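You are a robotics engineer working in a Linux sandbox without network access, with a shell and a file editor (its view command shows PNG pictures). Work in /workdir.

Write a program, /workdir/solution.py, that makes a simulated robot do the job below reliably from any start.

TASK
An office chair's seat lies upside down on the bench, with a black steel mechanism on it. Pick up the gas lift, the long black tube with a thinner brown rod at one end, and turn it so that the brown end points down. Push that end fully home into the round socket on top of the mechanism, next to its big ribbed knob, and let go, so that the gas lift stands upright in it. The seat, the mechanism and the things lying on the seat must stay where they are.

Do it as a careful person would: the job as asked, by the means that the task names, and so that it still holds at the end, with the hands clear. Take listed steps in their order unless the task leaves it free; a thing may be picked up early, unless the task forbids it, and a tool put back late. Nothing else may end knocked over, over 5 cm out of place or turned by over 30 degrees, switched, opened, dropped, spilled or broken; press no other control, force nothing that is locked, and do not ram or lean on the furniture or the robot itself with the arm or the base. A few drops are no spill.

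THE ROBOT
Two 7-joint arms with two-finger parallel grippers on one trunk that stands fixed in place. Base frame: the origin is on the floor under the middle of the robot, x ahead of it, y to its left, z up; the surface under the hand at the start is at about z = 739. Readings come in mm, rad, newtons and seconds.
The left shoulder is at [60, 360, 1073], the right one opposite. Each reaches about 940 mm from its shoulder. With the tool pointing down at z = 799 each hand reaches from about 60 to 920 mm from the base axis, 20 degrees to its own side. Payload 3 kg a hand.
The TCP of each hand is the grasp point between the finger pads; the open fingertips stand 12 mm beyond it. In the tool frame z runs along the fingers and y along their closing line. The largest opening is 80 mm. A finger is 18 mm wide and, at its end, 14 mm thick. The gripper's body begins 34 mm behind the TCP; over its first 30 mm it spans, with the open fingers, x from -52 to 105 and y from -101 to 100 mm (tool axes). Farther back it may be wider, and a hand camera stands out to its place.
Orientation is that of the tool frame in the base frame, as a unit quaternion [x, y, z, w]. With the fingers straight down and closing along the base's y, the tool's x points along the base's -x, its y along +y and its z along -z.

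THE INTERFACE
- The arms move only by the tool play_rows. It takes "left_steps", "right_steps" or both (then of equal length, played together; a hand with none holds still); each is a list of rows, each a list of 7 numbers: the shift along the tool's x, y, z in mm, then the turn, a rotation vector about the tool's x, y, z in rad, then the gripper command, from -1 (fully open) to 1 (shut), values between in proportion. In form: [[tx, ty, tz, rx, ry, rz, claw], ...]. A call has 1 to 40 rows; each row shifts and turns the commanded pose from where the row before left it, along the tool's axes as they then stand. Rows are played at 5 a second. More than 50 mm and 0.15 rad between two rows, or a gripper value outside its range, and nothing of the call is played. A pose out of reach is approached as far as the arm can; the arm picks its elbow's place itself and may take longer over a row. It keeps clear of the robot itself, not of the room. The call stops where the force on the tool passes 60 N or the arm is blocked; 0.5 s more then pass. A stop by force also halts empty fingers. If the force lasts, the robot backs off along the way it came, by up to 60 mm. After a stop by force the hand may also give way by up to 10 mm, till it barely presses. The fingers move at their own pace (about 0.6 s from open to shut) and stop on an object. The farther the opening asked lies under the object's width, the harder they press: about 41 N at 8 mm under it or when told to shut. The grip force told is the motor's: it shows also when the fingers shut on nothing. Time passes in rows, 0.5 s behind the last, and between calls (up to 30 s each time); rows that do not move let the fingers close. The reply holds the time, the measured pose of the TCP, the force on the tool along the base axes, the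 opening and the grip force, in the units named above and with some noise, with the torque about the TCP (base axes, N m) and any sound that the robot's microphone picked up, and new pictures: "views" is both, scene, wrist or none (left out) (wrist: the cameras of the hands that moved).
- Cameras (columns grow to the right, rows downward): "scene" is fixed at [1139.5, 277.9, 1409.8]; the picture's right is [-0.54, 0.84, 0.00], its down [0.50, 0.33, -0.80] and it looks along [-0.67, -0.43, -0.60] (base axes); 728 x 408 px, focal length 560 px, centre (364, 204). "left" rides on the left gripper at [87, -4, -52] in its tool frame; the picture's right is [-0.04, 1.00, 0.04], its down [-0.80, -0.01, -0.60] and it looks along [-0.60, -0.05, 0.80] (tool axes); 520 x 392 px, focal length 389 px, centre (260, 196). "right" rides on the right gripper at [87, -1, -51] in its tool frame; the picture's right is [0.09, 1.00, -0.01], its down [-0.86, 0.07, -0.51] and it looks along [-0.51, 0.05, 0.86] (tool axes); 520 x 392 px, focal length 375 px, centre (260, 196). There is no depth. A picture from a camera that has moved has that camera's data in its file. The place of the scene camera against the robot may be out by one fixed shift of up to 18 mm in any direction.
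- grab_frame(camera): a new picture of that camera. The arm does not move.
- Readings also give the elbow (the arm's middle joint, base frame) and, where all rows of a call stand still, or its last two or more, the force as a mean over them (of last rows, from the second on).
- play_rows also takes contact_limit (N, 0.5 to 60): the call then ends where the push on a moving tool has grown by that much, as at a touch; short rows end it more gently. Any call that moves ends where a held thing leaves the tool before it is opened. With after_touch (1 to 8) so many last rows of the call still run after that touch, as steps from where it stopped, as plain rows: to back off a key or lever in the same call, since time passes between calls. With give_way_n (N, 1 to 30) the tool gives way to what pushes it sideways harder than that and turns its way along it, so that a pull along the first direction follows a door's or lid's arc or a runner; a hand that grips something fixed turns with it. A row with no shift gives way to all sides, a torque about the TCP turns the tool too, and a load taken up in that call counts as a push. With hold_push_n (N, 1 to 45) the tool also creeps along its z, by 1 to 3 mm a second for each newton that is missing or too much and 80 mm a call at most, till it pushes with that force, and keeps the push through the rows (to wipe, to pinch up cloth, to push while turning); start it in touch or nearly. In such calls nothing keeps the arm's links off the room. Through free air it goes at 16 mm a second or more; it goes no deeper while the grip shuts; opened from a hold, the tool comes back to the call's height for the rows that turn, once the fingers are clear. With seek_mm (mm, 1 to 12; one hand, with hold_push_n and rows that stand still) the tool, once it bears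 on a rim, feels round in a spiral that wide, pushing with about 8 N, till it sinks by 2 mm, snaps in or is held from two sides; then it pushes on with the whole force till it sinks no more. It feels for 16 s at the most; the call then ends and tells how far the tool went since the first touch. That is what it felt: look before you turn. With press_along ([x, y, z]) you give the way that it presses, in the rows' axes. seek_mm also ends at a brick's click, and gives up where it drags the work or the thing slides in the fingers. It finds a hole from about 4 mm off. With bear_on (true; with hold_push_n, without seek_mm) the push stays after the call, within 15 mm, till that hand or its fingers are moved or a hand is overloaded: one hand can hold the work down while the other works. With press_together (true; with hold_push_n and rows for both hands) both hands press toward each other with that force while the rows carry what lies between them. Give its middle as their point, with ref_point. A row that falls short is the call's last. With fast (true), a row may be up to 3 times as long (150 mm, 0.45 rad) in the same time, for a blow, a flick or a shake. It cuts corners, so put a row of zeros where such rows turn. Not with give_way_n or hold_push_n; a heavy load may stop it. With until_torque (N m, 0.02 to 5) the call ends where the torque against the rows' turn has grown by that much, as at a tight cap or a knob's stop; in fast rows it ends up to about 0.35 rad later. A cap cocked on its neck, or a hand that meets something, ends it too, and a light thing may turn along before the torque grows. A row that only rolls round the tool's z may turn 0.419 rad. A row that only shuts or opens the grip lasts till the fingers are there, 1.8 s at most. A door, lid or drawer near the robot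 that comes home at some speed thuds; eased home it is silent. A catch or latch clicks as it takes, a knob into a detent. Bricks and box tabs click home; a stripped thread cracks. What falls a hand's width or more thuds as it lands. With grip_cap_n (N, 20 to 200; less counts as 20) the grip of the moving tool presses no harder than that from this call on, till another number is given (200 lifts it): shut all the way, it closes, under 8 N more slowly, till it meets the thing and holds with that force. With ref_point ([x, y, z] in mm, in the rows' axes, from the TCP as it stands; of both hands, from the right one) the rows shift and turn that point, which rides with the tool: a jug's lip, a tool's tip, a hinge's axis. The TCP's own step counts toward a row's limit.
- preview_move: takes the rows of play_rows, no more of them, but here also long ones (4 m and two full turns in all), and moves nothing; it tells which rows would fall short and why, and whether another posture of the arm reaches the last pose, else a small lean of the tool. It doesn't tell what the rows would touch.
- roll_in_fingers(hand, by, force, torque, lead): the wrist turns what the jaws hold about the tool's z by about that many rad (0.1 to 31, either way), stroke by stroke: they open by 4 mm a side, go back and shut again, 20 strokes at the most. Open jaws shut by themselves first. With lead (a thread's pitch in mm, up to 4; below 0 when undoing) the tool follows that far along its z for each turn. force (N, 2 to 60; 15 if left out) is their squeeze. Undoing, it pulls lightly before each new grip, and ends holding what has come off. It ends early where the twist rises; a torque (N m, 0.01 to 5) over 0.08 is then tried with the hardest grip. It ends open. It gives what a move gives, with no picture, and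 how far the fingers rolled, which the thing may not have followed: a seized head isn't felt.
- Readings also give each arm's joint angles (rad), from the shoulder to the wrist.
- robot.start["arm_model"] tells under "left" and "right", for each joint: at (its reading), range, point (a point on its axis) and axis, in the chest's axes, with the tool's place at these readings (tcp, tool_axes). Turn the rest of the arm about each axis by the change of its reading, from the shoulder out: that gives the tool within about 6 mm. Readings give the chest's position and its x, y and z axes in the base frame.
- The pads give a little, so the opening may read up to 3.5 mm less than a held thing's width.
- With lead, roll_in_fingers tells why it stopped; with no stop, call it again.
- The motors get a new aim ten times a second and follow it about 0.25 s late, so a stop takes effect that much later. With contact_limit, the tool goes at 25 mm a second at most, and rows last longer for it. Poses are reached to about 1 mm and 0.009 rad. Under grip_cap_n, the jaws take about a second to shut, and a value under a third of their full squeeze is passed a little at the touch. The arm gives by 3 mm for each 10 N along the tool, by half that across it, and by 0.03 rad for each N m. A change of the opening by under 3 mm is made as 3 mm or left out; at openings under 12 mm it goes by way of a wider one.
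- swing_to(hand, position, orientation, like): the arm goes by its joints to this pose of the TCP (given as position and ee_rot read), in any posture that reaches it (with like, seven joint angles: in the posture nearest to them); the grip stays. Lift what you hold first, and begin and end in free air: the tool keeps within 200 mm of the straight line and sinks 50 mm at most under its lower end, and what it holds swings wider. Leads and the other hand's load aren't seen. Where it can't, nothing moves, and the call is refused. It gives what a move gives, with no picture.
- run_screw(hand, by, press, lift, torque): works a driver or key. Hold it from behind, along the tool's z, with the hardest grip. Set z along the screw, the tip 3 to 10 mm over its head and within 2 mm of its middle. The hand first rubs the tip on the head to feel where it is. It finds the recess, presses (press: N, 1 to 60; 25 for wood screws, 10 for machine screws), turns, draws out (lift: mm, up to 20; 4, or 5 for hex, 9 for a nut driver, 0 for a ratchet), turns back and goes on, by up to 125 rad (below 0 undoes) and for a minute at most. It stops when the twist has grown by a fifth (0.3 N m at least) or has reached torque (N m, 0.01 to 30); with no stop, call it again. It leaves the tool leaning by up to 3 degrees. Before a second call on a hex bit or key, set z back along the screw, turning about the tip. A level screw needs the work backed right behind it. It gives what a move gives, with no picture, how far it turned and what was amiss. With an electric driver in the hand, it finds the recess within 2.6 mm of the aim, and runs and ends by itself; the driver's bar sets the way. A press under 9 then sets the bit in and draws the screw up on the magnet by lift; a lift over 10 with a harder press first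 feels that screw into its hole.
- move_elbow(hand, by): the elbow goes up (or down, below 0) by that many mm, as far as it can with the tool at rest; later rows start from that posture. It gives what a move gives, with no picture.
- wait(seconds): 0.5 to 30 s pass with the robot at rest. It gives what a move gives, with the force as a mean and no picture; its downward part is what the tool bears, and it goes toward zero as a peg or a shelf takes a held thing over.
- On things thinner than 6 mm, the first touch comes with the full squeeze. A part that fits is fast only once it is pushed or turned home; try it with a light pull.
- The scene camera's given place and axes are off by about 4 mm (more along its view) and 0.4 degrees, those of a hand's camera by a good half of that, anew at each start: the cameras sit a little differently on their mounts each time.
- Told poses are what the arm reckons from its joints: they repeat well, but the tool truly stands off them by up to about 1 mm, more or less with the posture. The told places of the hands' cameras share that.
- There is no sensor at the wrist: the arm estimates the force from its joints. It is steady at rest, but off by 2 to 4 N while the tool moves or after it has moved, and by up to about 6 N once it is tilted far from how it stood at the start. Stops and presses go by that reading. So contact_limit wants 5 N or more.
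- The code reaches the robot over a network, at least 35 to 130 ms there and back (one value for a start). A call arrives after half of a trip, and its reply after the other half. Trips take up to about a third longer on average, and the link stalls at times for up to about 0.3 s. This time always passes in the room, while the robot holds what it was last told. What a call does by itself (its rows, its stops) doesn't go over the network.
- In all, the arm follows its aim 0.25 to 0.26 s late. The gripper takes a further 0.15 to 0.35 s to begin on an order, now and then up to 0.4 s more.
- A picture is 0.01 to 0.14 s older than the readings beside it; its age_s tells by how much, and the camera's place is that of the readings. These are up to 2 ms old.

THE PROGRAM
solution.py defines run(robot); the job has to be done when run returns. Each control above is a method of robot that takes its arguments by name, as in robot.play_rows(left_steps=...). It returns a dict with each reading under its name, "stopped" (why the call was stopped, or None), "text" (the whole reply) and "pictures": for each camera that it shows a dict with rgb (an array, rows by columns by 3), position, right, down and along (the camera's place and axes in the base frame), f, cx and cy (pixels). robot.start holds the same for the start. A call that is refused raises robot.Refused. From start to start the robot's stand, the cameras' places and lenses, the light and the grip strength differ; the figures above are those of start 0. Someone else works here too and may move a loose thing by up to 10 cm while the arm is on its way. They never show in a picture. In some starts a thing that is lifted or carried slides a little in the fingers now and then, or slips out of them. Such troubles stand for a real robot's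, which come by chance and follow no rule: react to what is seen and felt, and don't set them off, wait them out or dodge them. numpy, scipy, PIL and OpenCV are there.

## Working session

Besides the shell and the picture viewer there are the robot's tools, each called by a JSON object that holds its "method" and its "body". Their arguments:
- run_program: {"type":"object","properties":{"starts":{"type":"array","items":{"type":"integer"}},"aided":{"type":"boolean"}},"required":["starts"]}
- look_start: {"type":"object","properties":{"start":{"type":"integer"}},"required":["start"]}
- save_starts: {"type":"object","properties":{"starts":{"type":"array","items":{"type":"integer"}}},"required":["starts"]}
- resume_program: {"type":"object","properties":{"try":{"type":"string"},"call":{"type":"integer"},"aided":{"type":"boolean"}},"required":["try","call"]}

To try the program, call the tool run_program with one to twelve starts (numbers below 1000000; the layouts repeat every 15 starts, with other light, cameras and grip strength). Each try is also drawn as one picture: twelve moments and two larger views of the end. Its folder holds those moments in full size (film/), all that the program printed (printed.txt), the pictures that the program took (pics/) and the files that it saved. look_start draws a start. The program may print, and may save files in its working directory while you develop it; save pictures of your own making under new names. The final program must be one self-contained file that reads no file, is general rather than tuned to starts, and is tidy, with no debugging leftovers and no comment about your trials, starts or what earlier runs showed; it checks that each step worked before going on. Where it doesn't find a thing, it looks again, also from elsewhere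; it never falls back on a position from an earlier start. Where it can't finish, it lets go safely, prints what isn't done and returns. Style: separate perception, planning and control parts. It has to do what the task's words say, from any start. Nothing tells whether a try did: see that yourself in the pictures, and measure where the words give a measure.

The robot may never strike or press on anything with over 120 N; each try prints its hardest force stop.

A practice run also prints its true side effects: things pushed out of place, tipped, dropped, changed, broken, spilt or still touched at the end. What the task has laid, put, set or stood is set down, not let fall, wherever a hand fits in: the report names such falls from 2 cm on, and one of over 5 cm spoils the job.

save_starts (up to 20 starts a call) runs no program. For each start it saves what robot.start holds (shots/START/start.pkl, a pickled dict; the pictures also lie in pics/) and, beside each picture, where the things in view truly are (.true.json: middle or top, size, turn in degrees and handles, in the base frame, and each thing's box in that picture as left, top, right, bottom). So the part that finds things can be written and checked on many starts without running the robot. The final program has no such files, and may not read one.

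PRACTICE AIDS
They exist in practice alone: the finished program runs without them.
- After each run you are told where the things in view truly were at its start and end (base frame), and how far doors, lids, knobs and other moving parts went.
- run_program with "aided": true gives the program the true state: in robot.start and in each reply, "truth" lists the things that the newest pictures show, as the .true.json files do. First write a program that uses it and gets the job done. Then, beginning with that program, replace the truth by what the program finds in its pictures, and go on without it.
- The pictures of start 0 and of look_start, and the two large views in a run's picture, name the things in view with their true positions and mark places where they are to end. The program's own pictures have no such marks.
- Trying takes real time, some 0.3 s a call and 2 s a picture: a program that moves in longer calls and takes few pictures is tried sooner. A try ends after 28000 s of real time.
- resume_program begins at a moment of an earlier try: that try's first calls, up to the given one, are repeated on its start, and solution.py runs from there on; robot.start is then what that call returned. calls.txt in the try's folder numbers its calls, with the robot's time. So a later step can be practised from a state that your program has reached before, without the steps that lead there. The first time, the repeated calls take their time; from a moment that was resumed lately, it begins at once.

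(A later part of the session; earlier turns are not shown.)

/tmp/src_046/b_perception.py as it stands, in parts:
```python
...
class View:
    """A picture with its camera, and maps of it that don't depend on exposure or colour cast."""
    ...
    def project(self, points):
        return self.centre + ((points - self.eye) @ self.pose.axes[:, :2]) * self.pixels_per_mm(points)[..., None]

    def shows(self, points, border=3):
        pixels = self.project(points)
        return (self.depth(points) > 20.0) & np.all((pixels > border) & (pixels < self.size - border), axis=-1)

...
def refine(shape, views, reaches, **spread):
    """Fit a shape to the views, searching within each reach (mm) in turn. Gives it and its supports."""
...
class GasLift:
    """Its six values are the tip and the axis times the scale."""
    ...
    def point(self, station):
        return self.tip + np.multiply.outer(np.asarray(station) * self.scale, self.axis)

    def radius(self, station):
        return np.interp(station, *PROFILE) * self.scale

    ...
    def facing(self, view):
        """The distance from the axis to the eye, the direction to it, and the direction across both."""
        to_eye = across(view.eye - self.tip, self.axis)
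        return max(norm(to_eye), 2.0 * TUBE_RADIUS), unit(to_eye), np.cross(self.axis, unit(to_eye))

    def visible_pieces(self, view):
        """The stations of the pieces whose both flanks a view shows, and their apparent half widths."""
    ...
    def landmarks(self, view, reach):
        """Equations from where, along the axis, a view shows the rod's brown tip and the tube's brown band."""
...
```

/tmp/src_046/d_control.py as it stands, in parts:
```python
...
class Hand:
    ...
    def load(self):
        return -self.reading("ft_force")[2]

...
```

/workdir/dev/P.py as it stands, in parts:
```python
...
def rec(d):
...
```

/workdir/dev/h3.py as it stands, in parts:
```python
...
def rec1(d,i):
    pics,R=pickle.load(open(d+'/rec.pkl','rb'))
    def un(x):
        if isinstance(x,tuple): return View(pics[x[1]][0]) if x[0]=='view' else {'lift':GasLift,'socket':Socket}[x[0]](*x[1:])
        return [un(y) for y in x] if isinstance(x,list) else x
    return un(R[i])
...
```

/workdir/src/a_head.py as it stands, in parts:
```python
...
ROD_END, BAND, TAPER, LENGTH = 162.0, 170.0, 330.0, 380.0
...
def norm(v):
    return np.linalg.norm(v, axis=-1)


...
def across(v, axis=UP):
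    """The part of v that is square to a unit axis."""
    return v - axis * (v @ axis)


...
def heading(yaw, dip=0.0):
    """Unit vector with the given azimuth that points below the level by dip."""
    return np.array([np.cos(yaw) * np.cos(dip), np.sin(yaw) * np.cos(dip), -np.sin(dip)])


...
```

```bash
cd /workdir && cat src/e_job.py; cat dev/wrap.py; cat dev/T
```

```text
# ======================================================================================================
# The job
# ======================================================================================================

class Job:
    def __init__(self, robot):
        self.link = Link(robot)
        self.hands = [Hand(self.link, "right"), Hand(self.link, "left")]
        self.holder, self.watcher = self.hands
        self.socket, self.knob = None, None
        self.held = None            # the gas lift in the frame of the holder's tool
        self.origin = None          # the hand that picked it up, its grip, and how it was found
        self.watch_arc = None       # the watcher stands at its first pose

    def held_lift(self):
        return self.held.placed(self.holder.pose)

    def held_station(self):
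        return self.held.station(np.zeros(3))

    def snapped(self):
        return "snap" in self.link.sounds

    def rod_is_in(self):
        lift = self.held_lift()
        return self.snapped() or (self.socket.bears(lift) and self.socket.depth_of(lift) > 0.5)

    def step_back(self):
        """The hands may start close to a standing gas lift, so they first go straight towards the trunk."""
        for hand in self.hands:
            hand.move(hand.pose.shifted([min(hand.build.rest_pose().position[0] - hand.pose.position[0], 0.0), 0.0, 0.0]))

    def survey(self):
        """Find the socket and the gas lift, looking elsewhere until both are seen."""
        self.step_back()
        views = []
        for target, least_support in zip(SURVEY_TARGETS, (0.7, 0.7, 0.57)):
            for hand in self.hands:
                views += hand.look_from(hand.build.lookouts(hand.build.from_shoulder(target)))
            lift = find_gas_lift(views, least_support)
            if lift and self.socket and self.socket.bears(lift):
                return lift
            socket = lift and find_socket(views, self.socket)
            if socket:
                self.socket, self.knob = socket, find_knob(socket, views)
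                return lift
        raise Trouble("the gas lift and the socket were not both found")

    @staticmethod
    def reach_round(hand, lift, grip):
        """Bring open fingers round the gas lift, checking on the way in that it is still where it was seen."""
        hand.set_opening(grip.opening(lift))
        for distance in grip.stand_offs:
            if not hand.ease_to(grip.pose(lift).backed(distance)):
                hand.move(hand.pose.backed(60.0))
                raise Trouble("something is in the hand's way to the gas lift")
            lift = follow_gas_lift(lift, grip.station, hand.look())
            if lift is None:
                hand.move(hand.pose.backed(grip.stand_offs[0] - distance))
                raise Trouble("the gas lift is no longer where it was seen")
        hand.grip_opening = grip.opening(lift)
        hand.feel_to(grip.pose(lift))
        if norm(hand.pose.position - grip.pose(lift).position) > 7.0:
            raise NoRoom("the fingers met something on their way round the tube")
        return lift

    def grasp(self, hand, lift):
        hand.shut()
        self.held = between_pads(lift, hand.pose, hand.reading("grip_width"))

    def take(self, hand, lift, grip):
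        self.grasp(hand, self.reach_round(hand, lift, grip))

    def lift_off(self):
        """Raise the gas lift a little. If its weight stays on the bench, let go of it there."""
        hand, unloaded = self.holder, self.holder.load
        hand.move(hand.pose.shifted(LIFT_OFF * UP), pace=Hand.SLOW)
        if hand.load - unloaded < LEAST_WEIGHT:
            hand.withdraw(230.0)
            raise Trouble("the gas lift did not come up with the fingers")

    def renew_grip(self):
        """Stand the gas lift on what is under it, and take it again where it was first gripped."""
        hand, (_, grip, _) = self.holder, self.origin
        hand.move(straightened(self.held, hand.pose.shifted(5.0 * UP)), pace=Hand.SLOW)
        if not hand.feel_to(hand.pose.shifted(-2.0 * SEAT_DEPTH * UP)):
            raise Trouble("the gas lift found nothing to stand on")
        lift = self.held_lift()
        hand.set_opening(2.0 * lift.radius(grip.station) + 8.0)
        hand.feel_to(hand.pose.at_height(lift.point(grip.station)[2]))
        self.grasp(hand, lift)
        self.lift_off()

    def draw_nearer(self, lift, grip):
        """Pull a lying gas lift along by one end, until its middle is where that end was."""
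        hand = self.holder
        lift = self.reach_round(hand, lift, grip)
        hand.set_opening(0.0)
        with suppress(Trouble):
            hand.move(hand.pose.shifted(6.0 * UP), pace=Hand.SLOW)
            hand.feel_to(hand.pose.shifted(across(lift.point(grip.station) - lift.point(BALANCE_STATION))))
            hand.move(hand.pose.shifted(-6.0 * UP), pace=Hand.SLOW)
        hand.withdraw(230.0)

    def roll_clear(self, lift):
        """Roll a lying gas lift away from the seat. The higher the fingers were stopped, the more room is needed."""
        hand = self.holder
        stopped_at = hand.pose.position[2] - lift.point(BALANCE_STATION)[2]
        tops, shift = rolling_strokes(lift, self.socket, max(round(stopped_at / 20.0), 1))
        hand.withdraw(80.0)
        hand.set_opening(0.0)
        for on_top in tops:
            hand.move(on_top.backed(60.0))
            found = hand.feel_to(on_top.backed(-25.0)) and hand.pose.position[2] < on_top.position[2] + 15.0
            if found:
                hand.drag(shift)
            hand.move(hand.pose.backed(60.0))
            if not found:
                break
        hand.move(hand.pose.backed(140.0))
        hand.set_opening(FULL_OPENING)

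    def choose_grip(self, lift):
        """Make the nearest hand that reaches the gas lift the holder, changing its arm's posture if need be."""
        pairs = sorted(permutations(self.hands), key=lambda pair: norm(pair[0].build.shoulder - lift.point(BAND)))
        for self.holder, self.watcher in pairs:
            self.watcher.rest()
            for turn_first, grip in product((False, True), grips_for(self.holder.build, lift, self.socket)):
                if turn_first:
                    with suppress(Trouble):
                        self.holder.swing(Pose(self.holder.build.rest_pose().position, grip.pose(lift).axes))
                if self.holder.reaches(grip.entry(lift), grip.pose(lift)):
                    return grip
        raise Trouble("no hand reaches the gas lift")

    def pick(self, lift):
        grip = self.choose_grip(lift)
        self.holder.move(grip.entry(lift))
        if grip.station in END_STATIONS:
            self.draw_nearer(lift, grip)
            raise Trouble("the gas lift lay too far away and had to be drawn nearer")
        try:
            self.take(self.holder, lift, grip)
        except NoRoom:
            if lift.tilt() > STANDING_TILT:
                self.roll_clear(lift)
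            raise
        self.origin = self.holder, grip, self.held_lift()
        self.lift_off()

    def check_hold(self):
        """Let the free hand see how the gas lift sits in the fingers now."""
        lift = self.held_lift()
        views = self.watcher.look_from(self.watcher.build.lookouts(lift.tip))
        self.watcher.rest()
        if not self.holder.holds_tube():
            raise Trouble("the gas lift slipped out of the fingers")
        self.held = locate_held(lift, self.held_station(), views).placed(self.holder.pose.inverse())

    def turn_upright(self):
        """Turn the gas lift brown end down: close over the bench if the arm can do that, else in free air."""
        hand = self.holder
        yaws = hand.build.level_yaws(self.held_lift().tip)
        for pull, yaw in product(PULLS, yaws):
            path = righting_path(self.held, hand.pose, self.socket, yaw, pull)
            if hand.reaches(*path, raised(self.held, path[-1], self.socket)):
                hand.move(*path)
                return
        hand.move(*hoisting_path(self.held, hand.pose, self.socket))
        hand.travel(upright_pose(self.held, hand.pose.at_height(self.socket.mouth[2] + KNOB_HEIGHT).position, yaws[0]))

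    def raise_upright(self):
        """Hold the gas lift firmly, brown end down, its tip higher than the lever. It may slide at each stage."""
        hand = self.holder
        for _ in range(10):
            lift = self.held_lift()
            if lift.tilt() > STANDING_TILT:
                self.turn_upright()
            elif self.held_station() > TAPER:
                self.renew_grip()
            elif lift.tip[2] < self.socket.mouth[2] + CARRY_HEIGHT - 10.0:
                hand.move(straightened(self.held, hand.pose.shifted(5.0 * UP)), pace=Hand.SLOW)
                hand.ease_to(raised(self.held, hand.pose, self.socket))
            else:
                return
            self.check_hold()
        raise Trouble("the gas lift keeps sliding down in the fingers")

    def carry(self, plan):
        """Carry the gas lift upright along one of the paths that plan gives.

        If the load changes, look: either it has slid down, or it has met something and must go higher."""
        hand = self.holder
        for _ in range(5):
            *preferred, plain = ([straightened(self.held, hand.pose)] + path for path in plan())
            if hand.ease_to(*next((path for path in preferred if hand.reaches(*path)), plain)):
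                return
            station = self.held_station()
            self.check_hold()
            if self.held_station() < station + 15.0:
                hand.move(hand.pose.shifted(25.0 * UP), pace=Hand.SLOW)
            self.raise_upright()
        raise Trouble("the gas lift keeps touching something on its way")

    def pass_over(self, station):
        """Hand the upright gas lift to the other hand, which takes it from the opposite side."""
        giver, taker = self.holder, self.watcher
        yaw = giver.build.inward * np.pi / 2.0
        self.carry(lambda: [[upright_pose(self.held, meeting_place(self.socket), yaw)]])
        lift, grip = self.held_lift(), side_grip(station, -yaw)
        aslant, opposite = (side_grip(PASSING_STATION, -share * yaw).pose(lift).backed(240.0) for share in (0.7, 1.0))
        taker.travel(aslant, opposite, grip.pose(lift))
        self.take(taker, locate_held(lift, self.held_station(), taker.look_from([aslant, opposite])), grip)
        self.holder, self.watcher = taker, giver
        giver.withdraw(230.0)
        giver.rest()

    def insertion_yaw(self):
        build = self.holder.build
        return next((yaw for yaw in build.level_yaws(self.socket.mouth)
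                     if self.holder.reaches(*insertion_path(build, self.held, self.socket, yaw))), None)

    def bring_to_socket(self):
        yaw = self.insertion_yaw()
        if yaw is None and self.holder is self.origin[0]:
            self.pass_over(PASSING_STATION)
            yaw = self.insertion_yaw()
        if yaw is None:
            raise Trouble("no hand reaches the socket")
        self.carry(lambda: carrying_paths(self.held, self.held_lift().tip, self.socket, self.knob, yaw))

    def watch(self):
        """Views of the socket from both ends of the watcher's arc."""
        if self.watch_arc is None:
            build = self.watcher.build
            arcs = build.watch_arcs(self.socket, self.holder.yaw)
            self.watch_arc = next((arc for arc in arcs if self.watcher.reaches(*arc, build.beyond(arc[-1]))), None)
            if self.watch_arc is None:
                raise Trouble("the free hand can't get a view of the socket")
            self.watcher.move(self.watch_arc[0])
        first = self.watcher.look()
        self.watcher.move(*self.watch_arc[1:])
        self.watch_arc.reverse()
        return [first, self.watcher.look()]

    def line_up(self, offset):
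        """Hold the rod upright just over the socket's mouth."""
        for _ in range(8):
            self.socket, lift = locate_together(self.socket, self.held_lift(), self.held_station(), self.watch())
            self.held = lift.placed(self.holder.pose.inverse())
            hover = self.socket.mouth + np.r_[offset, HOVER_HEIGHT]
            if lift.tilt() > 0.015 or norm(hover - lift.tip) > 15.0:
                risen, *onward = hovering_path(self.held, self.holder.pose, hover)
                self.holder.move(risen, pace=Hand.SLOW)
                self.holder.ease_to(*onward)
                continue
            self.holder.shift(hover - lift.tip)
            if norm(across(hover - lift.tip)) < 3.0:
                return
        raise Trouble("the rod could not be lined up with the socket")

    def lower_into_socket(self):
        """Lower the rod by feel. If it lands on the rim, lift it, look again and aim a little differently."""
        for offset in AIM_OFFSETS:
            self.line_up(offset)
            hover = self.holder.pose
            self.holder.feel_to(hover.shifted(-(HOVER_HEIGHT + SOCKET_DEPTH * self.held.scale + 4.0) * UP))
            if self.rod_is_in():
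                return
            self.holder.move(self.holder.pose.at_height(hover.position[2]), pace=Hand.SLOW)
        raise Trouble("the rod keeps landing on the socket's rim")

    def settle(self, sway):
        """Held stiffly the rod catches just short of the bottom. Free to lean, it finds the middle and sinks.

        The tube is taken again low down, since the hand tilts under a push and would lever the mechanism aside."""
        hand, lift = self.holder, self.held_lift()
        hand.set_opening(FULL_OPENING)
        pose = hand.pose.at_height(lift.point(PUSHING_STATION)[2])
        hand.move(*(pose.shifted(by * pose.axes[:, 1]) for by in (0.0, sway, -sway, 0.0)), pace=Hand.CREEP)
        self.link.call("wait", seconds=0.5)
        self.grasp(hand, lift)

    def push_home(self):
        for sway in (0.0, 12.0, 20.0):
            if not self.snapped():
                self.settle(sway)
            for force in PUSH_FORCES:
                self.holder.push_down(force)
                if self.snapped():
                    break
            self.holder.push_down(TOUCH_FORCE)
            if self.snapped():
                return
        raise Trouble("the rod is in the socket but has not snapped home")

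    def let_go(self):
        """Release the gas lift and see that it stands in the socket by itself."""
        lift = self.held_lift()
        self.holder.grip_opening = FULL_OPENING
        self.holder.withdraw(150.0)
        lift = check_gas_lift(lift, self.watch())
        if lift is None or not self.socket.bears(lift):
            raise Trouble("the gas lift is not seen standing in the socket")

    def carry_on(self):
        """Do what is left of the job."""
        if not self.holder.holds_tube():
            lift = self.survey()
            if self.snapped() and self.socket.bears(lift):
                return
            self.pick(lift)
        if not self.rod_is_in():
            self.raise_upright()
            self.bring_to_socket()
            self.lower_into_socket()
        self.push_home()
        self.let_go()

    def clear_empty_hands(self):
        """Let things come to rest, and take each hand that holds nothing away from the work."""
        self.link.call("wait", seconds=1.0)
        self.watch_arc = None
        for hand in (self.watcher, self.holder):
            if hand is self.watcher or not hand.holds_tube():
                hand.withdraw(230.0)
                hand.rest()

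    def put_back(self):
        """Set the gas lift down as it was found, with the hand that took it from there."""
        picker, grip, lift = self.origin
        self.raise_upright()
        if self.holder is not picker:
            self.pass_over(grip.station)
        pose = holding_pose(self.held, lift.tip, lift.axis, grip.way)
        picker.move(*returning_path(self.held, pose, self.socket, picker.build.level_yaws(lift.tip)[0]))
        picker.feel_to(pose.shifted(-10.0 * UP))
        picker.grip_opening = grip.opening(lift)

    def give_up(self):
        """Let go safely: in the socket if the rod is in it, else where the gas lift came from."""
        self.clear_empty_hands()
        if self.holder.holds_tube():
            if not self.rod_is_in():
                self.put_back()
            self.holder.withdraw(230.0)


def run(robot):
    job, setbacks = Job(robot), []
    for _ in range(MOST_SETBACKS):
        try:
            if setbacks:
                job.clear_empty_hands()
            job.carry_on()
            print("Done: the gas lift stands in the socket, pushed home.")
            return
        except Trouble as trouble:
            print(f"Setback: {trouble}.")
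            setbacks.append(str(trouble))
        if setbacks[-MOST_REPEATS:] == setbacks[-1:] * MOST_REPEATS:
            break
    try:
        job.give_up()
    except Trouble as trouble:
        print(f"The gas lift could not be put back: {trouble}.")
    print("Not done: the gas lift is not home in the socket.")


# ---- dev logging ----
import pickle as _pk, sys as _sys, traceback as _tb
np.set_printoptions(precision=2,suppress=True,linewidth=250)
_LOG=open('log.txt','w'); _REC=[]; _T={}; _PICS=[]
def _log(*a): print(*a,file=_LOG); _LOG.flush()
def _tl():
    g=np.array(_T['gas lift']['centre']); o=np.array(_T['gas lift outer tube']['centre']); k=_T['gas lift']['size'][2]/180
    a=unit(o-g); return GasLift(g-a*90*k,a,k)
def _ts():
    k=_T['gas lift']['size'][2]/180; return Socket(np.array(_T['tilt housing']['pivot'])+UP*48.8*k,k)
def _who(n=2):
    f=_sys._getframe(n); o=[]
    while f:
        if f.f_code.co_name in dir(Job) and f.f_code.co_name!='carry_on': o.append(f.f_code.co_name)
        f=f.f_back
    return '<'.join(o[:2])
_call=Link.call; _N=[0]
def _c(self,control,**a):
    r=_call(self,control,**a); _N[0]+=1
    for t in r.get('truth') or []: _T[t['name']]=t
    side='left' if 'left_steps' in a or a.get('hand')=='left' or a.get('camera')=='left' else 'right'
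    g=lambda k:np.array(self.readings[side+'_'+k])
    if control=='preview_move':
        if 'every row' not in r['text']: _log(_N[0],'  preview',_who(),r['text'][:230])
    elif control=='grab_frame': _log(_N[0],'  look',side,'#%d'%len(_PICS))
    else: _log(_N[0],'t',r.get('t'),_who(),control[:5],side[0],{k:v for k,v in a.items() if k in('hold_push_n','contact_limit')} or '',g('position'),'F',g('ft_force'),'w',g('grip_width'),'q',g('joint angles'),r.get('heard') or '',r['stopped'] or '', 'SHORT' if 'short' in r['text'] else '')
    return r
Link.call=_c
_vi=View.__init__
def _v(self,p):
    _vi(self,p); self.n=len(_PICS); _PICS.append((dict(p),dict(_T)))
View.__init__=_v
def _err(s):
    try:
        if isinstance(s,tuple): return ' | '.join(map(_err,s))
        if isinstance(s,GasLift):
            o=f'lift {s.tip} ax {s.axis*57.3} k {s.scale:.3f}'
            if _T: L=_tl(); o+=f' err tip {s.tip-L.tip} s260 {s.point(260)-L.point(260)} k {s.scale/L.scale:.3f}'
            return o
        if isinstance(s,Socket):
            o=f'sock {s.mouth} k {s.scale:.3f}'
            if _T: S=_ts(); o+=f' err {s.mouth-S.mouth} k {s.scale/S.scale:.3f}'
            return o
    except KeyError: pass
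    return str(s)
def _plain(x):
    if isinstance(x,View): return ('view',x.n)
    if isinstance(x,(list,tuple)): return [_plain(y) for y in x]
    if isinstance(x,GasLift): return ('lift',x.tip,x.axis,x.scale)
    if isinstance(x,Socket): return ('socket',x.mouth,x.scale)
    return x
def _spy(name):
    f=globals()[name]
    def g(*a,**k):
        _REC.append([name,_plain(a),None]); r=f(*a,**k); _REC[-1][2]=_plain(r); _log('    >>',name,_err(r)); return r
    globals()[name]=g
for _n in('find_gas_lift','find_socket','follow_gas_lift','locate_together','locate_held','check_gas_lift'): _spy(_n)
_ti=Trouble.__init__
def _t(self,*a): _ti(self,*a); _log('!! TROUBLE',*a)
Trouble.__init__=_t
_run=run
def run(robot):
    if len(robot.start['pictures'])<3:
        robot.start['pictures']={s:robot.grab_frame(camera=s)['pictures'][s] for s in('left','right')}
    for t in robot.start.get('truth') or []: _T[t['name']]=t
    try: _run(robot)
    except Trouble: pass
    except Exception: print(_tb.format_exc()[-700:])
    finally: _pk.dump((_PICS,_REC),open('rec.pkl','wb'))
#!/bin/sh
/workdir/dev/S $1 "${2:-find_gas|locate_held|TROUBLE|swing|thud|snap|STOP|stopped|SHORT|raise_upright play}" 260 | sed -e 's/stopped in row \([0-9]*\).*left the tool.*/LEFT \1/' -e 's/stopped in row \([0-9]*\).*/STOP \1/' -e 's/_gas_lift//' -e "s/{'contact_limit': 8.0}/C/" -e "s/'hold_push_n': //" -e 's/ t [0-9.]*//' | grep -v "check_hold<.* w " | cut -c1-${3:-140}
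```

```bash
cd /workdir && ls runs/047_start251 && cat runs/047_start251/printed.txt && grep -nE "TROUBLE|>>" runs/047_start251/log.txt | cut -c1-200
```

```text
calls.txt
film
film.png
log.txt
pics
printed.txt
rec.pkl
solution.py
Setback: the gas lift is no longer where it was seen.
Setback: the gas lift is no longer where it was seen.
Done: the gas lift stands in the socket, pushed home.
15:    >> find_gas_lift lift [ 774.75 -103.5   754.26] ax [ 0.55  0.06 57.3 ] k 1.032
16:    >> find_socket sock [716.85 257.19 906.84] k 1.057
22:    >> follow_gas_lift lift [ 781.75 -108.25  753.92] ax [ 0.27  0.42 57.3 ] k 1.032
25:    >> follow_gas_lift lift [ 782.66 -109.34  753.9 ] ax [ 0.12  0.54 57.3 ] k 1.033
28:    >> follow_gas_lift None
30:!! TROUBLE the gas lift is no longer where it was seen
48:    >> find_gas_lift lift [ 774.75 -103.9   754.18] ax [ 0.85  0.26 57.29] k 1.028
49:    >> find_socket sock [717.12 257.23 906.93] k 1.054
55:    >> follow_gas_lift lift [ 781.36 -109.1   753.57] ax [ 0.35  0.77 57.29] k 1.030
58:    >> follow_gas_lift lift [ 782.47 -110.5   753.62] ax [ 0.21  0.9  57.29] k 1.031
61:    >> follow_gas_lift None
63:!! TROUBLE the gas lift is no longer where it was seen
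81:    >> find_gas_lift lift [ 775.27 -103.54  753.78] ax [ 0.31 -0.01 57.3 ] k 1.037
82:    >> find_socket sock [716.97 257.33 906.72] k 1.060
88:    >> follow_gas_lift lift [ 781.3  -108.8   753.12] ax [ 0.19  0.4  57.3 ] k 1.038
91:    >> follow_gas_lift lift [ 782.12 -108.74  753.41] ax [ 0.13  0.39 57.3 ] k 1.038
94:    >> follow_gas_lift lift [ 783.03 -110.38  753.01] ax [-0.06  0.52 57.3 ] k 1.040
107:    >> locate_held lift [ 780.29 -105.01  900.32] ax [ 0.55 -0.41 57.3 ] k 1.068
117:    >> locate_held lift [606.58   0.42 906.51] ax [-0.92  0.02 57.29] k 1.068
121:    >> follow_gas_lift lift [606.31   0.42 906.83] ax [-0.87 -0.03 57.29] k 1.068
124:    >> follow_gas_lift lift [605.91   0.45 906.77] ax [-0.84 -0.03 57.29] k 1.068
127:    >> follow_gas_lift lift [602.99   1.51 906.46] ax [-0.38 -0.06 57.3 ] k 1.069
142:    >> locate_held lift [727.5  137.52 911.69] ax [ 0.05  0.1  57.3 ] k 1.068
151:    >> locate_held lift [719.24 257.55 941.75] ax [-0.58 -0.16 57.3 ] k 1.068
152:    >> locate_together sock [720.22 257.59 904.87] k 1.077 | lift [719.24 257.55 941.75] ax [-0.58 -0.16 57.3 ] k 1.068
169:    >> check_gas_lift lift [722.18 262.45 878.63] ax [-0.86 -1.01 57.28] k 1.069
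```

```bash
cd /workdir && ls runs/047_start245 && cat runs/047_start245/printed.txt && tail -42 runs/047_start245/log.txt | sed -e 's/ q \[[^]]*\]//' | cut -c1-220
```

```text
calls.txt
film
film.png
log.txt
pics
printed.txt
rec.pkl
solution.py
Setback: the gas lift did not come up with the fingers.
Done: the gas lift stands in the socket, pushed home.
78 t 114.0 raise_upright play_ r {'contact_limit': 8.0} [ 731.8 -272.4 1251.5] F [ 0.   0.9 -6.7] w 52.3   
80 t 116.4 check_hold<raise_upright play_ l  [ 398.1   61.2 1267.6] F [-0.3 -0.1  1.5] w 80.0   
81   look left #20
83 t 118.3 check_hold<raise_upright play_ l  [ 448.   181.4 1350.5] F [ 1.2 -0.5  1. ] w 80.0   
84   look left #21
86 t 120.2 check_hold<raise_upright play_ l  [ 378.8  308.1 1278.8] F [ 0.8 -1.3  2.5] w 80.0   
87   look left #22
89 t 123.2 check_hold<raise_upright play_ l  [ 430.5  359.6 1252.8] F [2.4 0.5 2.6] w 80.0   
    >> locate_held lift [ 730.37 -266.68  920.06] ax [ 0.26 -0.77 57.29] k 1.066
92 t 140.0 carry<bring_to_socket play_ r {'contact_limit': 8.0} [ 770.   -13.1 1276.5] F [ 0.5  0.4 -7.3] w 52.3   
93 t 145.1 carry<bring_to_socket play_ r {'contact_limit': 8.0} [ 738.4   90.5 1289.7] F [-0.3  0.8 -8.6] w 52.3   
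95 t 147.5 watch<line_up play_ l  [ 589.1  212.1 1148.8] F [ 1.7 -1.1  0.1] w 80.0   
96   look left #23
97 t 150.2 watch<line_up play_ l  [ 732.8  280.6 1148.5] F [ 2.1 -0.4 -0.3] w 80.0   
98   look left #24
    >> locate_held lift [742.93  92.2  957.09] ax [-0.36 -0.02 57.3 ] k 1.065
    >> locate_together sock [738.62  90.96 917.81] k 1.074 | lift [742.93  92.2  957.09] ax [-0.36 -0.02 57.3 ] k 1.065
99 t 151.9 line_up<lower_into_socket play_ r  [ 733.7   89.9 1278.5] F [ 0.1  1.6 -8.7] w 52.3   
100 t 153.0 line_up<lower_into_socket play_ r  [ 735.1   88.7 1278.4] F [ 0.2  1.6 -8.4] w 52.3   
101 t 154.0 line_up<lower_into_socket play_ r  [ 733.8   89.6 1278.6] F [ 0.6  1.2 -8. ] w 52.3   
102   look left #25
103 t 156.6 watch<line_up play_ l  [ 587.8  212.5 1148.5] F [ 0.4 -0.5 -0.2] w 80.0   
104   look left #26
    >> locate_held lift [738.84  89.5  945.44] ax [-0.5   0.35 57.3 ] k 1.065
    >> locate_together sock [738.83  90.31 917.03] k 1.097 | lift [738.84  89.5  945.44] ax [-0.5   0.35 57.3 ] k 1.065
105 t 158.1 line_up<lower_into_socket play_ r  [ 733.9   89.5 1278.5] F [ 0.4  1.7 -8.2] w 52.3   
106 t 159.2 line_up<lower_into_socket play_ r  [ 734.1   90.5 1277.6] F [ 0.3  1.3 -7.7] w 52.3   
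107 t 160.2 line_up<lower_into_socket play_ r  [ 733.1   89.9 1278.9] F [ 0.1  1.8 -8.8] w 52.3   
108 t 163.5 lower_into_socket play_ r {'contact_limit': 8.0} [ 732.7   89.4 1217.1] F [ 1.2  1.9 -1.4] w 52.3   
109 t 165.5 settle<push_home play_ r  [ 732.5   90.4 1217.1] F [-0.5  1.9  2. ] w 80.0   
110 t 171.4 settle<push_home play_ r  [ 731.5   88.8 1104.9] F [0.9 1.8 1.1] w 80.0   
111 t 172.6 settle<push_home wait r  [ 731.5   88.7 1105. ] F [0.9 1.8 1. ] w 80.0   
112 t 174.2 grasp<settle play_ r  [ 731.9   88.6 1105.7] F [0.5 1.4 1.4] w 52.6   
113 t 176.9 push_home play_ r {'hold_push_n': 25.0} [ 734.3   87.5 1093. ] F [ 6.9  0.9 25.2] w 52.3 snap  
114 t 179.6 push_home play_ r {'hold_push_n': 8.0} [ 734.2   87.5 1093. ] F [7.5 1.8 8.1] w 52.3   
115 t 181.6 let_go play_ r  [ 734.3   87.5 1093. ] F [-0.5  1.4  1.6] w 80.0   
116 t 183.7 let_go play_ r  [ 722.8   29.4 1089.8] F [-0.3  1.3  1.6] w 80.0   
117 t 185.1 let_go play_ r  [ 709.3  -59.4 1091.3] F [0.6 2.7 1.2] w 80.0   
118   look left #27
119 t 187.8 watch<let_go play_ l  [ 733.2  281.6 1147.8] F [ 0.9 -0.5  0.3] w 80.0   
120   look left #28
    >> check_gas_lift lift [735.68  90.5  880.33] ax [-0.09 -0.38 57.3 ] k 1.074
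```

```bash
cd /workdir && sed -n 17,31p runs/047_start251/log.txt | sed -e 's/ q \[[^]]*\]//' | cut -c1-200; ls runs/047_start251/pics | head -30; ls dev; sed -n 1,40p dev/h3.py
```

```text
22 t 19.0 choose_grip<pick play_ l  [ 429.8  360.4 1253.1] F [-1.4 -1.4  0.1] w 80.0   
24 t 23.8 pick play_ r  [ 690.7 -317.2 1196.7] F [-0.6 -2.4 -2.3] w 80.0   
25 t 25.0 reach_round<take play_ r  [ 690.4 -317.2 1197. ] F [-0.7 -2.4 -2.3] w 80.0   
26 t 30.4 reach_round<take play_ r {'contact_limit': 8.0} [ 702.5 -289.  1081.5] F [-0.6 -2.  -2. ] w 80.0   
27   look right #8
    >> follow_gas_lift lift [ 781.75 -108.25  753.92] ax [ 0.27  0.42 57.3 ] k 1.032
28 t 34.3 reach_round<take play_ r {'contact_limit': 8.0} [ 737.9 -217.3 1081. ] F [-0.8 -3.7 -3. ] w 80.0   
29   look right #9
    >> follow_gas_lift lift [ 782.66 -109.34  753.9 ] ax [ 0.12  0.54 57.3 ] k 1.033
30 t 37.2 reach_round<take play_ r {'contact_limit': 8.0} [ 757.9 -167.5 1080.8] F [-0.2 -2.7 -2. ] w 80.0   
31   look right #10
    >> follow_gas_lift None
32 t 38.9 reach_round<take play_ r  [ 706.8 -292.7 1083.4] F [ 0.5 -1.4 -4. ] w 80.0   
!! TROUBLE the gas lift is no longer where it was seen
33 t 40.4 clear_empty_hands wait r  [ 706.9 -292.7 1083.5] F [ 0.5 -1.5 -4. ] w 80.0   
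000_left.json
000_left.png
000_right.json
000_right.png
000_scene.json
000_scene.png
005_right.json
005_right.png
009_right.json
009_right.png
012_right.json
012_right.png
015_left.json
015_left.png
019_left.json
019_left.png
022_left.json
022_left.png
032_right.json
032_right.png
034_right.json
034_right.png
037_right.json
037_right.png
049_right.json
049_right.png
053_right.json
053_right.png
056_right.json
056_right.png
P.py
S
T
base.py
col.py
e0.py
e1.py
e2.py
e3.py
e4.py
e5.py
e6.py
e7.py
e8.py
e9.py
ed.py
g1.py
g2.py
g3.py
g4.py
g5.py
g6.py
g7.py
geo.py
h1.py
h2.py
h3.py
h4.py
lay.py
ld.py
liftoff.py
m.png
m.py
m_left0.png
m_right0.png
m_scene0.png
m_scene1.png
mont.py
o.png
o1.png
old_perception.py
reach.py
renew.py
res139.py
s2.sh
show.py
slip.py
slip2.py
slipstat.py
sock.py
sum.sh
t1.py
t2.py
t3.py
t4.py
t5.py
tr.py
v1.py
v2.py
v3.py
v4.py
v5.py
v6.py
wrap.py
x1.py
import sys,os; sys.path.insert(0,'dev')
from P import *
cv2.setNumThreads(1)
from multiprocessing import Pool
def one(a):
    d,i=a; n,args,old=rec1(d,i)
    if n=='find_gas_lift':
        L=find_gas_lift(args[0],args[1] if len(args)>1 else .7)
        if (L and old and L.gap(old)<25) or (L is None and old is None): return '.'
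        return f'\n{d[5:]}:{i} {len(args[0])} {L and (L.tip.round(),(L.axis*57).round())} old {old and old.tip.round()}\n'
    S=find_socket(args[0],None)
    if S and old and norm(S.mouth-old.mouth)<10: return ','
    return f'\n{d[5:]}:{i} sock {S and S.mouth.round()} old {old and old.mouth.round()}\n'
def rec1(d,i):
    pics,R=pickle.load(open(d+'/rec.pkl','rb'))
    def un(x):
        if isinstance(x,tuple): return View(pics[x[1]][0]) if x[0]=='view' else {'lift':GasLift,'socket':Socket}[x[0]](*x[1:])
        return [un(y) for y in x] if isinstance(x,list) else x
    return un(R[i])
if __name__=='__main__':
    A=[]
    for f in sorted(glob.glob('runs/03[2-7]*/rec.pkl')):
        R=pickle.load(open(f,'rb'))[1]
        I=[i for i,r in enumerate(R) if r[0]=='find_gas_lift']; A+=[(f[:-8],i) for i in (I if '7_start121' in f else I[:3])]
        I=[i for i,r in enumerate(R) if r[0]=='find_socket']; A+=[(f[:-8],i) for i in (I[5:7] if '7_start121' in f else I[:1])]
    with Pool(2) as p: print(''.join(p.map(one,A,1)))
```

```bash
cd /workdir && cat dev/P.py && cat > dev/f1.py <<'EOF'
import sys,os; sys.path.insert(0,'dev')
from P import *
from h3 import rec1
d='runs/047_start251'
pics,R=pickle.load(open(d+'/rec.pkl','rb'))
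ims=[]
for i,r in enumerate(R):
    if r[0]!='follow_gas_lift': continue
    n,(lift,station,view),old=rec1(d,i)
    free, supports = refine(lift, [view], (16.0, 8.0), station=station, turn=0.03, rescale=0.01)
    allowed = 9.0 + 0.03 * norm(view.eye - lift.point(station))
    band = free.point(BAND) + free.radius(BAND) * free.facing(view)[1]
    marks = len(free.landmarks(view, 15.0))
    print(i,'sup',supports.round(2),'marks',marks,'band shown',view.shows(band,border=35),view.project(band).round(),'off',norm(across(free.point(station) - lift.point(station))).round(1),'allowed',round(allowed,1),'pieces',len(free.visible_pieces(view)[0]), old is not None)
    im=np.ascontiguousarray(pics[r[1][2][1]][0]['rgb'][:,:,::-1]).copy()
    side=free.facing(view)[2]
    for s in np.arange(0,381,20.):
        for sg in(-1,1):
            p=view.project(free.point(s)+sg*side*free.radius(s)); 
            if np.abs(p).max()<3000: cv2.circle(im,(int(p[0]),int(p[1])),1,(0,255,0),-1)
    ims.append(im)
cv2.imwrite('/tmp/f1.png',np.vstack([np.hstack(ims[0:3]),np.hstack(ims[6:9])]))
EOF
python dev/f1.py
```

```text
import sys,glob; sys.path.insert(0,'dev')
DEBUG=False
exec(compile(open('src/a_head.py').read(),'src/a_head.py','exec')); exec(compile(open('src/b_perception.py').read(),'src/b_perception.py','exec'))
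import pickle,time
from ld import load
from mont import mont
from PIL import Image
np.set_printoptions(precision=2,suppress=True,linewidth=220)
def true_lift(T):
    g=np.array(T['gas lift']['centre']); o=np.array(T['gas lift outer tube']['centre']); k=T['gas lift']['size'][2]/180
    a=unit(o-g); return GasLift(g-a*90*k,a,k)
def true_socket(T,k):
    p=np.array(T['tilt housing']['pivot']); return Socket(p+UP*48.8*k,k)
def outline(s,v):
    t=np.linspace(0,2*np.pi,24,endpoint=False)
    if hasattr(s,'mouth'): return s.mouth+np.c_[np.cos(t),np.sin(t),0*t]*SOCKET_RADIUS*s.scale
    e=across(v.eye-s.tip,s.axis); near=unit(e); side=np.cross(s.axis,near); st=np.arange(0,381,10.); r=s.radius(st); w=r/np.sqrt(1-(r/max(norm(e),40))**2)
    t=np.linspace(-1.2,1.2,7)
    return np.vstack([s.point(st)+np.outer(w,side),s.point(st)-np.outer(w,side)]+[s.point(x)+s.radius(x)*(np.outer(np.cos(t),near)+np.outer(np.sin(t),side)) for x in (0,BAND,LENGTH)])
def draw(pic,*shapes,z=1):
    v=View(pic); im=cv2.resize((255*(pic['rgb']/255.)**0.7).astype(np.uint8),None,fx=z,fy=z,interpolation=cv2.INTER_CUBIC)
    for s,c in zip(shapes,[(255,0,0),(0,255,0),(0,255,255),(255,255,0)]):
        if s is None: continue
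        o=outline(s,v)
        for u in v.project(o[v.shows(o)]): cv2.circle(im,tuple(np.round((u+.5)*z-.5).astype(int)),1,c,-1)
    return im
def rec(d):
    pics,R=pickle.load(open(d+'/rec.pkl','rb'))
    def un(x):
        if isinstance(x,tuple):
            if x[0]=='view':
                v=View(pics[x[1]][0]); v.n=x[1]; v.pic=pics[x[1]][0]; T=v.T=pics[x[1]][1]
                try: v.L=true_lift(T); v.S=true_socket(T,v.L.scale)
                except KeyError: v.L=v.S=None
                return v
            return {'lift':GasLift,'socket':Socket}[x[0]](*x[1:])
        if isinstance(x,list): return [un(y) for y in x]
        return x
    return [(n,un(a),un(r)) for n,a,r in R]
def save(ims,cols,nm=None): Image.fromarray(mont(ims,cols,nm)).save('dev/o.png')
def surveys():
    for f in sorted(glob.glob('runs/010_*/survey.pkl')):
        D=pickle.load(open(f,'rb')); T={t['name']:t for t in D[0][1]}; L=true_lift(T); S=true_socket(T,L.scale)
        yield f[5:-11],[View(p[c]) for p,_ in D[1:] for c in('right','left')],L,S
2 sup [0.88] marks 2 band shown True [261. 244.] off 6.6 allowed 17.0 pieces 21 True
3 sup [0.88] marks 1 band shown True [252. 321.] off 2.2 allowed 14.8 pieces 21 True
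4 sup [0.56] marks 0 band shown False [248. 404.] off 4.0 allowed 13.4 pieces 13 False
7 sup [0.88] marks 2 band shown True [260. 243.] off 5.7 allowed 17.0 pieces 21 True
8 sup [0.84] marks 1 band shown True [254. 321.] off 4.8 allowed 14.8 pieces 21 True
9 sup [0.59] marks 0 band shown False [251. 405.] off 3.9 allowed 13.4 pieces 13 False
12 sup [0.89] marks 2 band shown True [260. 244.] off 6.6 allowed 17.0 pieces 21 True
13 sup [0.86] marks 1 band shown True [252. 321.] off 2.0 allowed 14.8 pieces 21 True
14 sup [0.61] marks 0 band shown False [249. 403.] off 1.3 allowed 13.4 pieces 13 True
17 sup [0.79] marks 2 band shown True [284. 198.] off 0.6 allowed 17.1 pieces 17 True
18 sup [0.76] marks 1 band shown True [293. 282.] off 0.5 allowed 14.9 pieces 18 True
19 sup [0.62] marks 1 band shown False [301. 374.] off 1.7 allowed 13.5 pieces 11 True
```

View /tmp/f1.png

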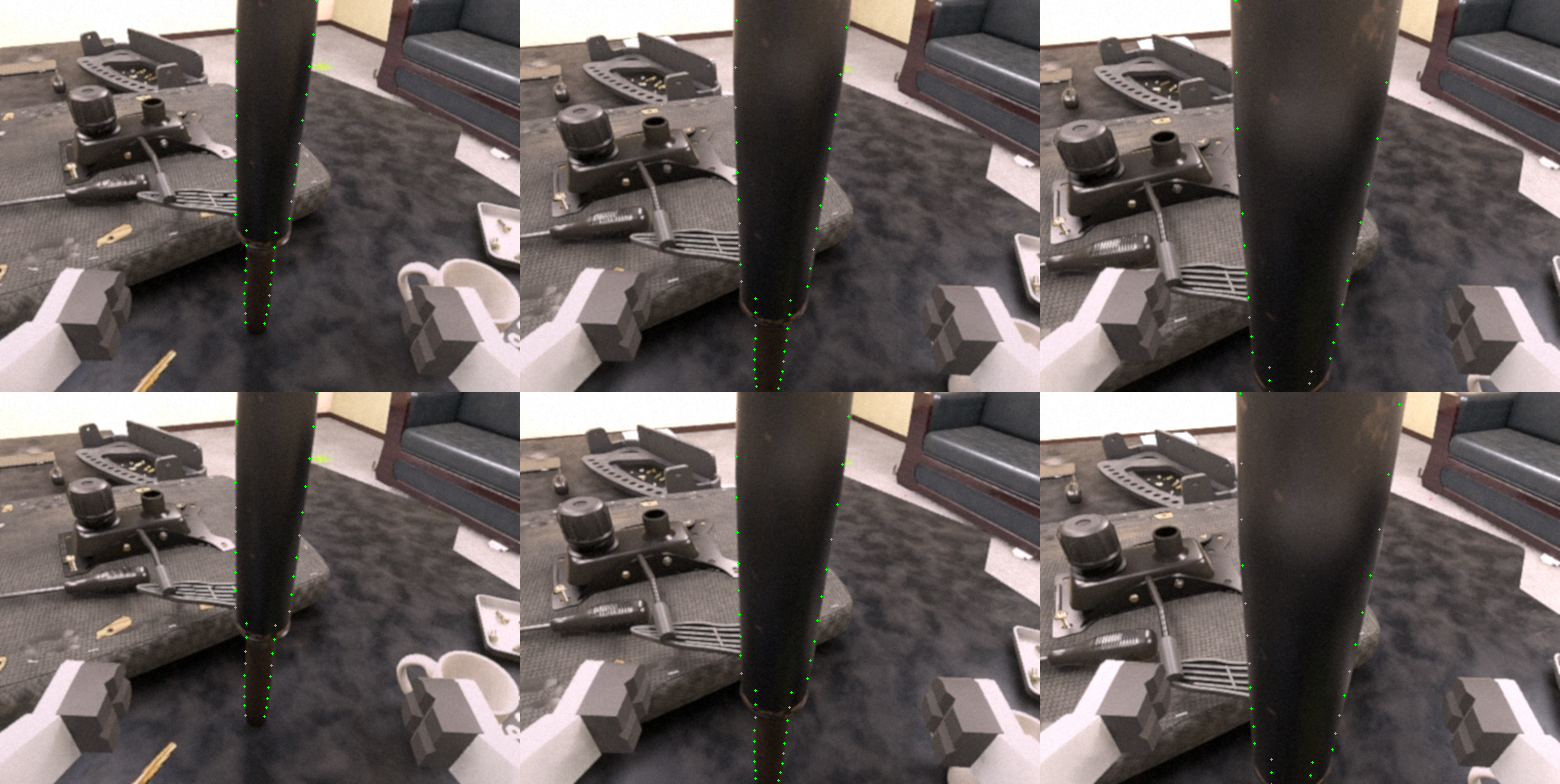

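```bash
cd /workdir && cat > dev/f2.py <<'EOF'
import sys,os; sys.path.insert(0,'dev')
from P import *
cv2.setNumThreads(1)
from multiprocessing import Pool
def meas(lift,station,view):
    free, supports = refine(lift, [view], (16.0, 8.0), station=station, turn=0.03, rescale=0.01)
    rng=norm(view.eye - lift.point(station))
    allowed = 9.0 + 0.03 * rng
    band = free.point(BAND) + free.radius(BAND) * free.facing(view)[1]
    marks = len(free.landmarks(view, 15.0))
    return (supports[0],marks,bool(view.shows(band,border=35)),norm(across(free.point(station) - lift.point(station)))/allowed,rng,station)
def one(f):
    pics,R=pickle.load(open(f,'rb')); out=[]
    rs=np.random.RandomState(1)
    for i,r in enumerate(R):
        if r[0]!='follow_gas_lift' or len(r[1])!=3: continue
        lift=GasLift(*r[1][0][1:]); st=r[1][1]; v=View(pics[r[1][2][1]][0])
        out.append((f[5:-8],i,0.0,r[2] is not None)+meas(lift,st,v))
        if r[2] is not None:
            for _ in range(3):
                d=rs.uniform(35,100); a=rs.uniform(0,6.28)
                out.append((f[5:-8],i,d,False)+meas(GasLift(lift.tip+d*heading(a),lift.axis,lift.scale),st,v))
    return out
if __name__=='__main__':
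    F=sorted(glob.glob('runs/03[2-9]*/rec.pkl')+glob.glob('runs/04*/rec.pkl'))
    with Pool(2) as p: O=sum(p.map(one,F,1),[])
    pickle.dump(O,open('/tmp/f2.pkl','wb')); print(len(F),len(O))
EOF
time python dev/f2.py && python - <<'EOF'
import pickle,numpy as np
O=pickle.load(open('/tmp/f2.pkl','rb'))
T=[o for o in O if o[2]==0]; Fk=[o for o in O if o[2]>0]
print('real views, lowest scores / rejected')
for o in sorted(T,key=lambda o:o[4]+.05*o[5]):
    s=o[4]+.05*o[5]
    if s<0.66 or not o[3]: print(o[0],o[1],'ok' if o[3] else 'REJ','score %.2f marks %d band %d off %.2f rng %.0f st %.0f'%(s,*o[5:]))
print('displaced hypotheses that pass the other tests')
P=[o for o in Fk if o[7]<1 and (o[5] or not o[6])]
for th in(.45,.5,.55,.6): print(th,sum(o[4]+.05*o[5]>th for o in P),'band out of view',sum(o[4]+.05*o[5]>th and not o[6] for o in P),'of',len(Fk),sum(not o[6] for o in Fk))
EOF
```

```text
114 3102
real views, lowest scores / rejected
032_start107 27 REJ score 0.00 marks 0 band 1 off 0.00 rng 283 st 198
032_start107 34 REJ score 0.00 marks 0 band 1 off 0.00 rng 284 st 198
032_start107 37 REJ score 0.00 marks 0 band 1 off 0.00 rng 284 st 198
035_start104 11 REJ score 0.00 marks 0 band 1 off 0.00 rng 290 st 198
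035_start104 14 REJ score 0.00 marks 0 band 1 off 0.00 rng 290 st 198
035_start104 20 REJ score 0.00 marks 0 band 1 off 0.00 rng 290 st 198
035_start104 23 REJ score 0.00 marks 0 band 1 off 0.00 rng 290 st 198
035_start104 26 REJ score 0.00 marks 0 band 1 off 0.00 rng 289 st 198
035_start104 29 REJ score 0.00 marks 0 band 1 off 0.00 rng 290 st 198
035_start104 35 REJ score 0.00 marks 0 band 1 off 0.00 rng 290 st 198
035_start104 38 REJ score 0.00 marks 0 band 1 off 0.00 rng 289 st 198
032_start107 16 REJ score 0.05 marks 1 band 1 off 0.00 rng 283 st 198
032_start107 23 REJ score 0.05 marks 1 band 1 off 0.00 rng 283 st 198
032_start107 30 REJ score 0.05 marks 1 band 1 off 0.00 rng 284 st 198
035_start104 17 REJ score 0.05 marks 1 band 1 off 0.00 rng 290 st 198
035_start104 32 REJ score 0.05 marks 1 band 1 off 0.00 rng 290 st 198
037_start121 29 REJ score 0.05 marks 1 band 1 off 0.00 rng 288 st 198
032_start107 19 REJ score 0.12 marks 1 band 1 off 0.00 rng 283 st 198
032_start107 2 REJ score 0.13 marks 1 band 1 off 0.00 rng 283 st 198
032_start107 10 REJ score 0.19 marks 1 band 1 off 0.00 rng 284 st 198
044_start230 61 REJ score 0.42 marks 1 band 1 off 0.08 rng 288 st 198
035_start110 19 REJ score 0.43 marks 1 band 1 off 1.17 rng 284 st 198
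044_start230 25 REJ score 0.43 marks 1 band 1 off 0.27 rng 287 st 198
044_start230 34 REJ score 0.43 marks 1 band 1 off 0.05 rng 287 st 198
044_start230 28 REJ score 0.44 marks 1 band 1 off 0.08 rng 288 st 198
044_start230 37 REJ score 0.44 marks 1 band 1 off 0.04 rng 288 st 198
044_start230 46 REJ score 0.44 marks 1 band 1 off 0.46 rng 287 st 198
044_start230 13 REJ score 0.44 marks 1 band 1 off 0.04 rng 288 st 198
044_start230 16 REJ score 0.45 marks 1 band 1 off 0.05 rng 288 st 198
044_start230 52 REJ score 0.45 marks 1 band 1 off 0.07 rng 287 st 198
044_start230 55 REJ score 0.45 marks 1 band 1 off 0.07 rng 287 st 198
044_start230 31 REJ score 0.45 marks 1 band 1 off 0.30 rng 288 st 198
044_start230 49 REJ score 0.45 marks 1 band 1 off 0.24 rng 288 st 198
044_start230 58 REJ score 0.45 marks 1 band 1 off 0.37 rng 287 st 198
044_start230 43 REJ score 0.46 marks 1 band 1 off 0.09 rng 287 st 198
044_start230 40 REJ score 0.46 marks 1 band 1 off 0.29 rng 287 st 198
044_start230 10 REJ score 0.46 marks 1 band 1 off 0.08 rng 290 st 198
044_start230 19 REJ score 0.47 marks 1 band 1 off 0.07 rng 288 st 198
044_start230 22 REJ score 0.48 marks 1 band 1 off 0.10 rng 287 st 198
035_start110 30 REJ score 0.49 marks 1 band 1 off 1.24 rng 284 st 198
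047_start251 4 REJ score 0.56 marks 0 band 0 off 0.30 rng 145 st 316
035_start110 33 REJ score 0.57 marks 1 band 1 off 0.95 rng 284 st 198
035_start110 16 REJ score 0.58 marks 2 band 1 off 1.26 rng 283 st 198
047_start251 9 REJ score 0.59 marks 0 band 0 off 0.30 rng 145 st 316
035_start118 25 REJ score 0.60 marks 1 band 1 off 1.70 rng 288 st 198
035_start118 32 REJ score 0.60 marks 0 band 1 off 0.48 rng 204 st 198
035_start110 42 REJ score 0.60 marks 1 band 1 off 0.85 rng 284 st 198
043_start221 16 ok score 0.61 marks 0 band 0 off 0.24 rng 145 st 258
047_start251 14 ok score 0.61 marks 0 band 0 off 0.10 rng 146 st 316
035_start117 36 REJ score 0.61 marks 0 band 1 off 0.02 rng 147 st 198
035_start110 8 REJ score 0.61 marks 1 band 1 off 1.55 rng 284 st 198
035_start118 28 REJ score 0.62 marks 1 band 1 off 2.25 rng 287 st 198
040_start148 4 ok score 0.62 marks 1 band 1 off 0.55 rng 143 st 198
035_start110 13 REJ score 0.62 marks 0 band 1 off 0.02 rng 143 st 198
035_start117 28 REJ score 0.62 marks 0 band 1 off 0.01 rng 147 st 198
035_start110 39 REJ score 0.63 marks 1 band 1 off 0.36 rng 284 st 198
035_start117 44 REJ score 0.63 marks 0 band 1 off 0.04 rng 147 st 198
035_start110 27 REJ score 0.63 marks 1 band 1 off 0.28 rng 284 st 198
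035_start110 36 REJ score 0.64 marks 1 band 1 off 1.03 rng 284 st 198
035_start110 24 REJ score 0.64 marks 0 band 1 off 0.05 rng 144 st 198
036_start113 4 ok score 0.65 marks 0 band 0 off 0.29 rng 145 st 316
037_start121 25 REJ score 0.67 marks 2 band 1 off 0.23 rng 205 st 198
037_start121 14 REJ score 0.69 marks 2 band 1 off 0.55 rng 289 st 198
037_start121 9 REJ score 0.69 marks 2 band 1 off 0.17 rng 288 st 198
035_start117 14 REJ score 0.69 marks 1 band 1 off 1.01 rng 286 st 198
033_start101 25 REJ score 0.70 marks 1 band 1 off 1.39 rng 149 st 198
037_start121 19 REJ score 0.70 marks 2 band 1 off 0.20 rng 288 st 198
035_start118 8 REJ score 0.72 marks 1 band 1 off 1.35 rng 288 st 198
035_start117 39 REJ score 0.72 marks 1 band 1 off 1.05 rng 286 st 198
034_start101 4 REJ score 0.73 marks 1 band 1 off 1.19 rng 149 st 198
035_start117 8 REJ score 0.75 marks 1 band 1 off 1.08 rng 286 st 198
033_start101 15 REJ score 0.85 marks 2 band 1 off 0.54 rng 287 st 198
040_start141 4 REJ score 0.86 marks 1 band 1 off 1.13 rng 146 st 198
033_start101 12 REJ score 0.87 marks 2 band 1 off 0.61 rng 286 st 198
displaced hypotheses that pass the other tests
0.45 123 band out of view 115 of 2274 434
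0.5 89 band out of view 82 of 2274 434
0.55 56 band out of view 51 of 2274 434
0.6 40 band out of view 36 of 2274 434
real	0m33.623s
user	1m1.785s
sys	0m3.413s
```

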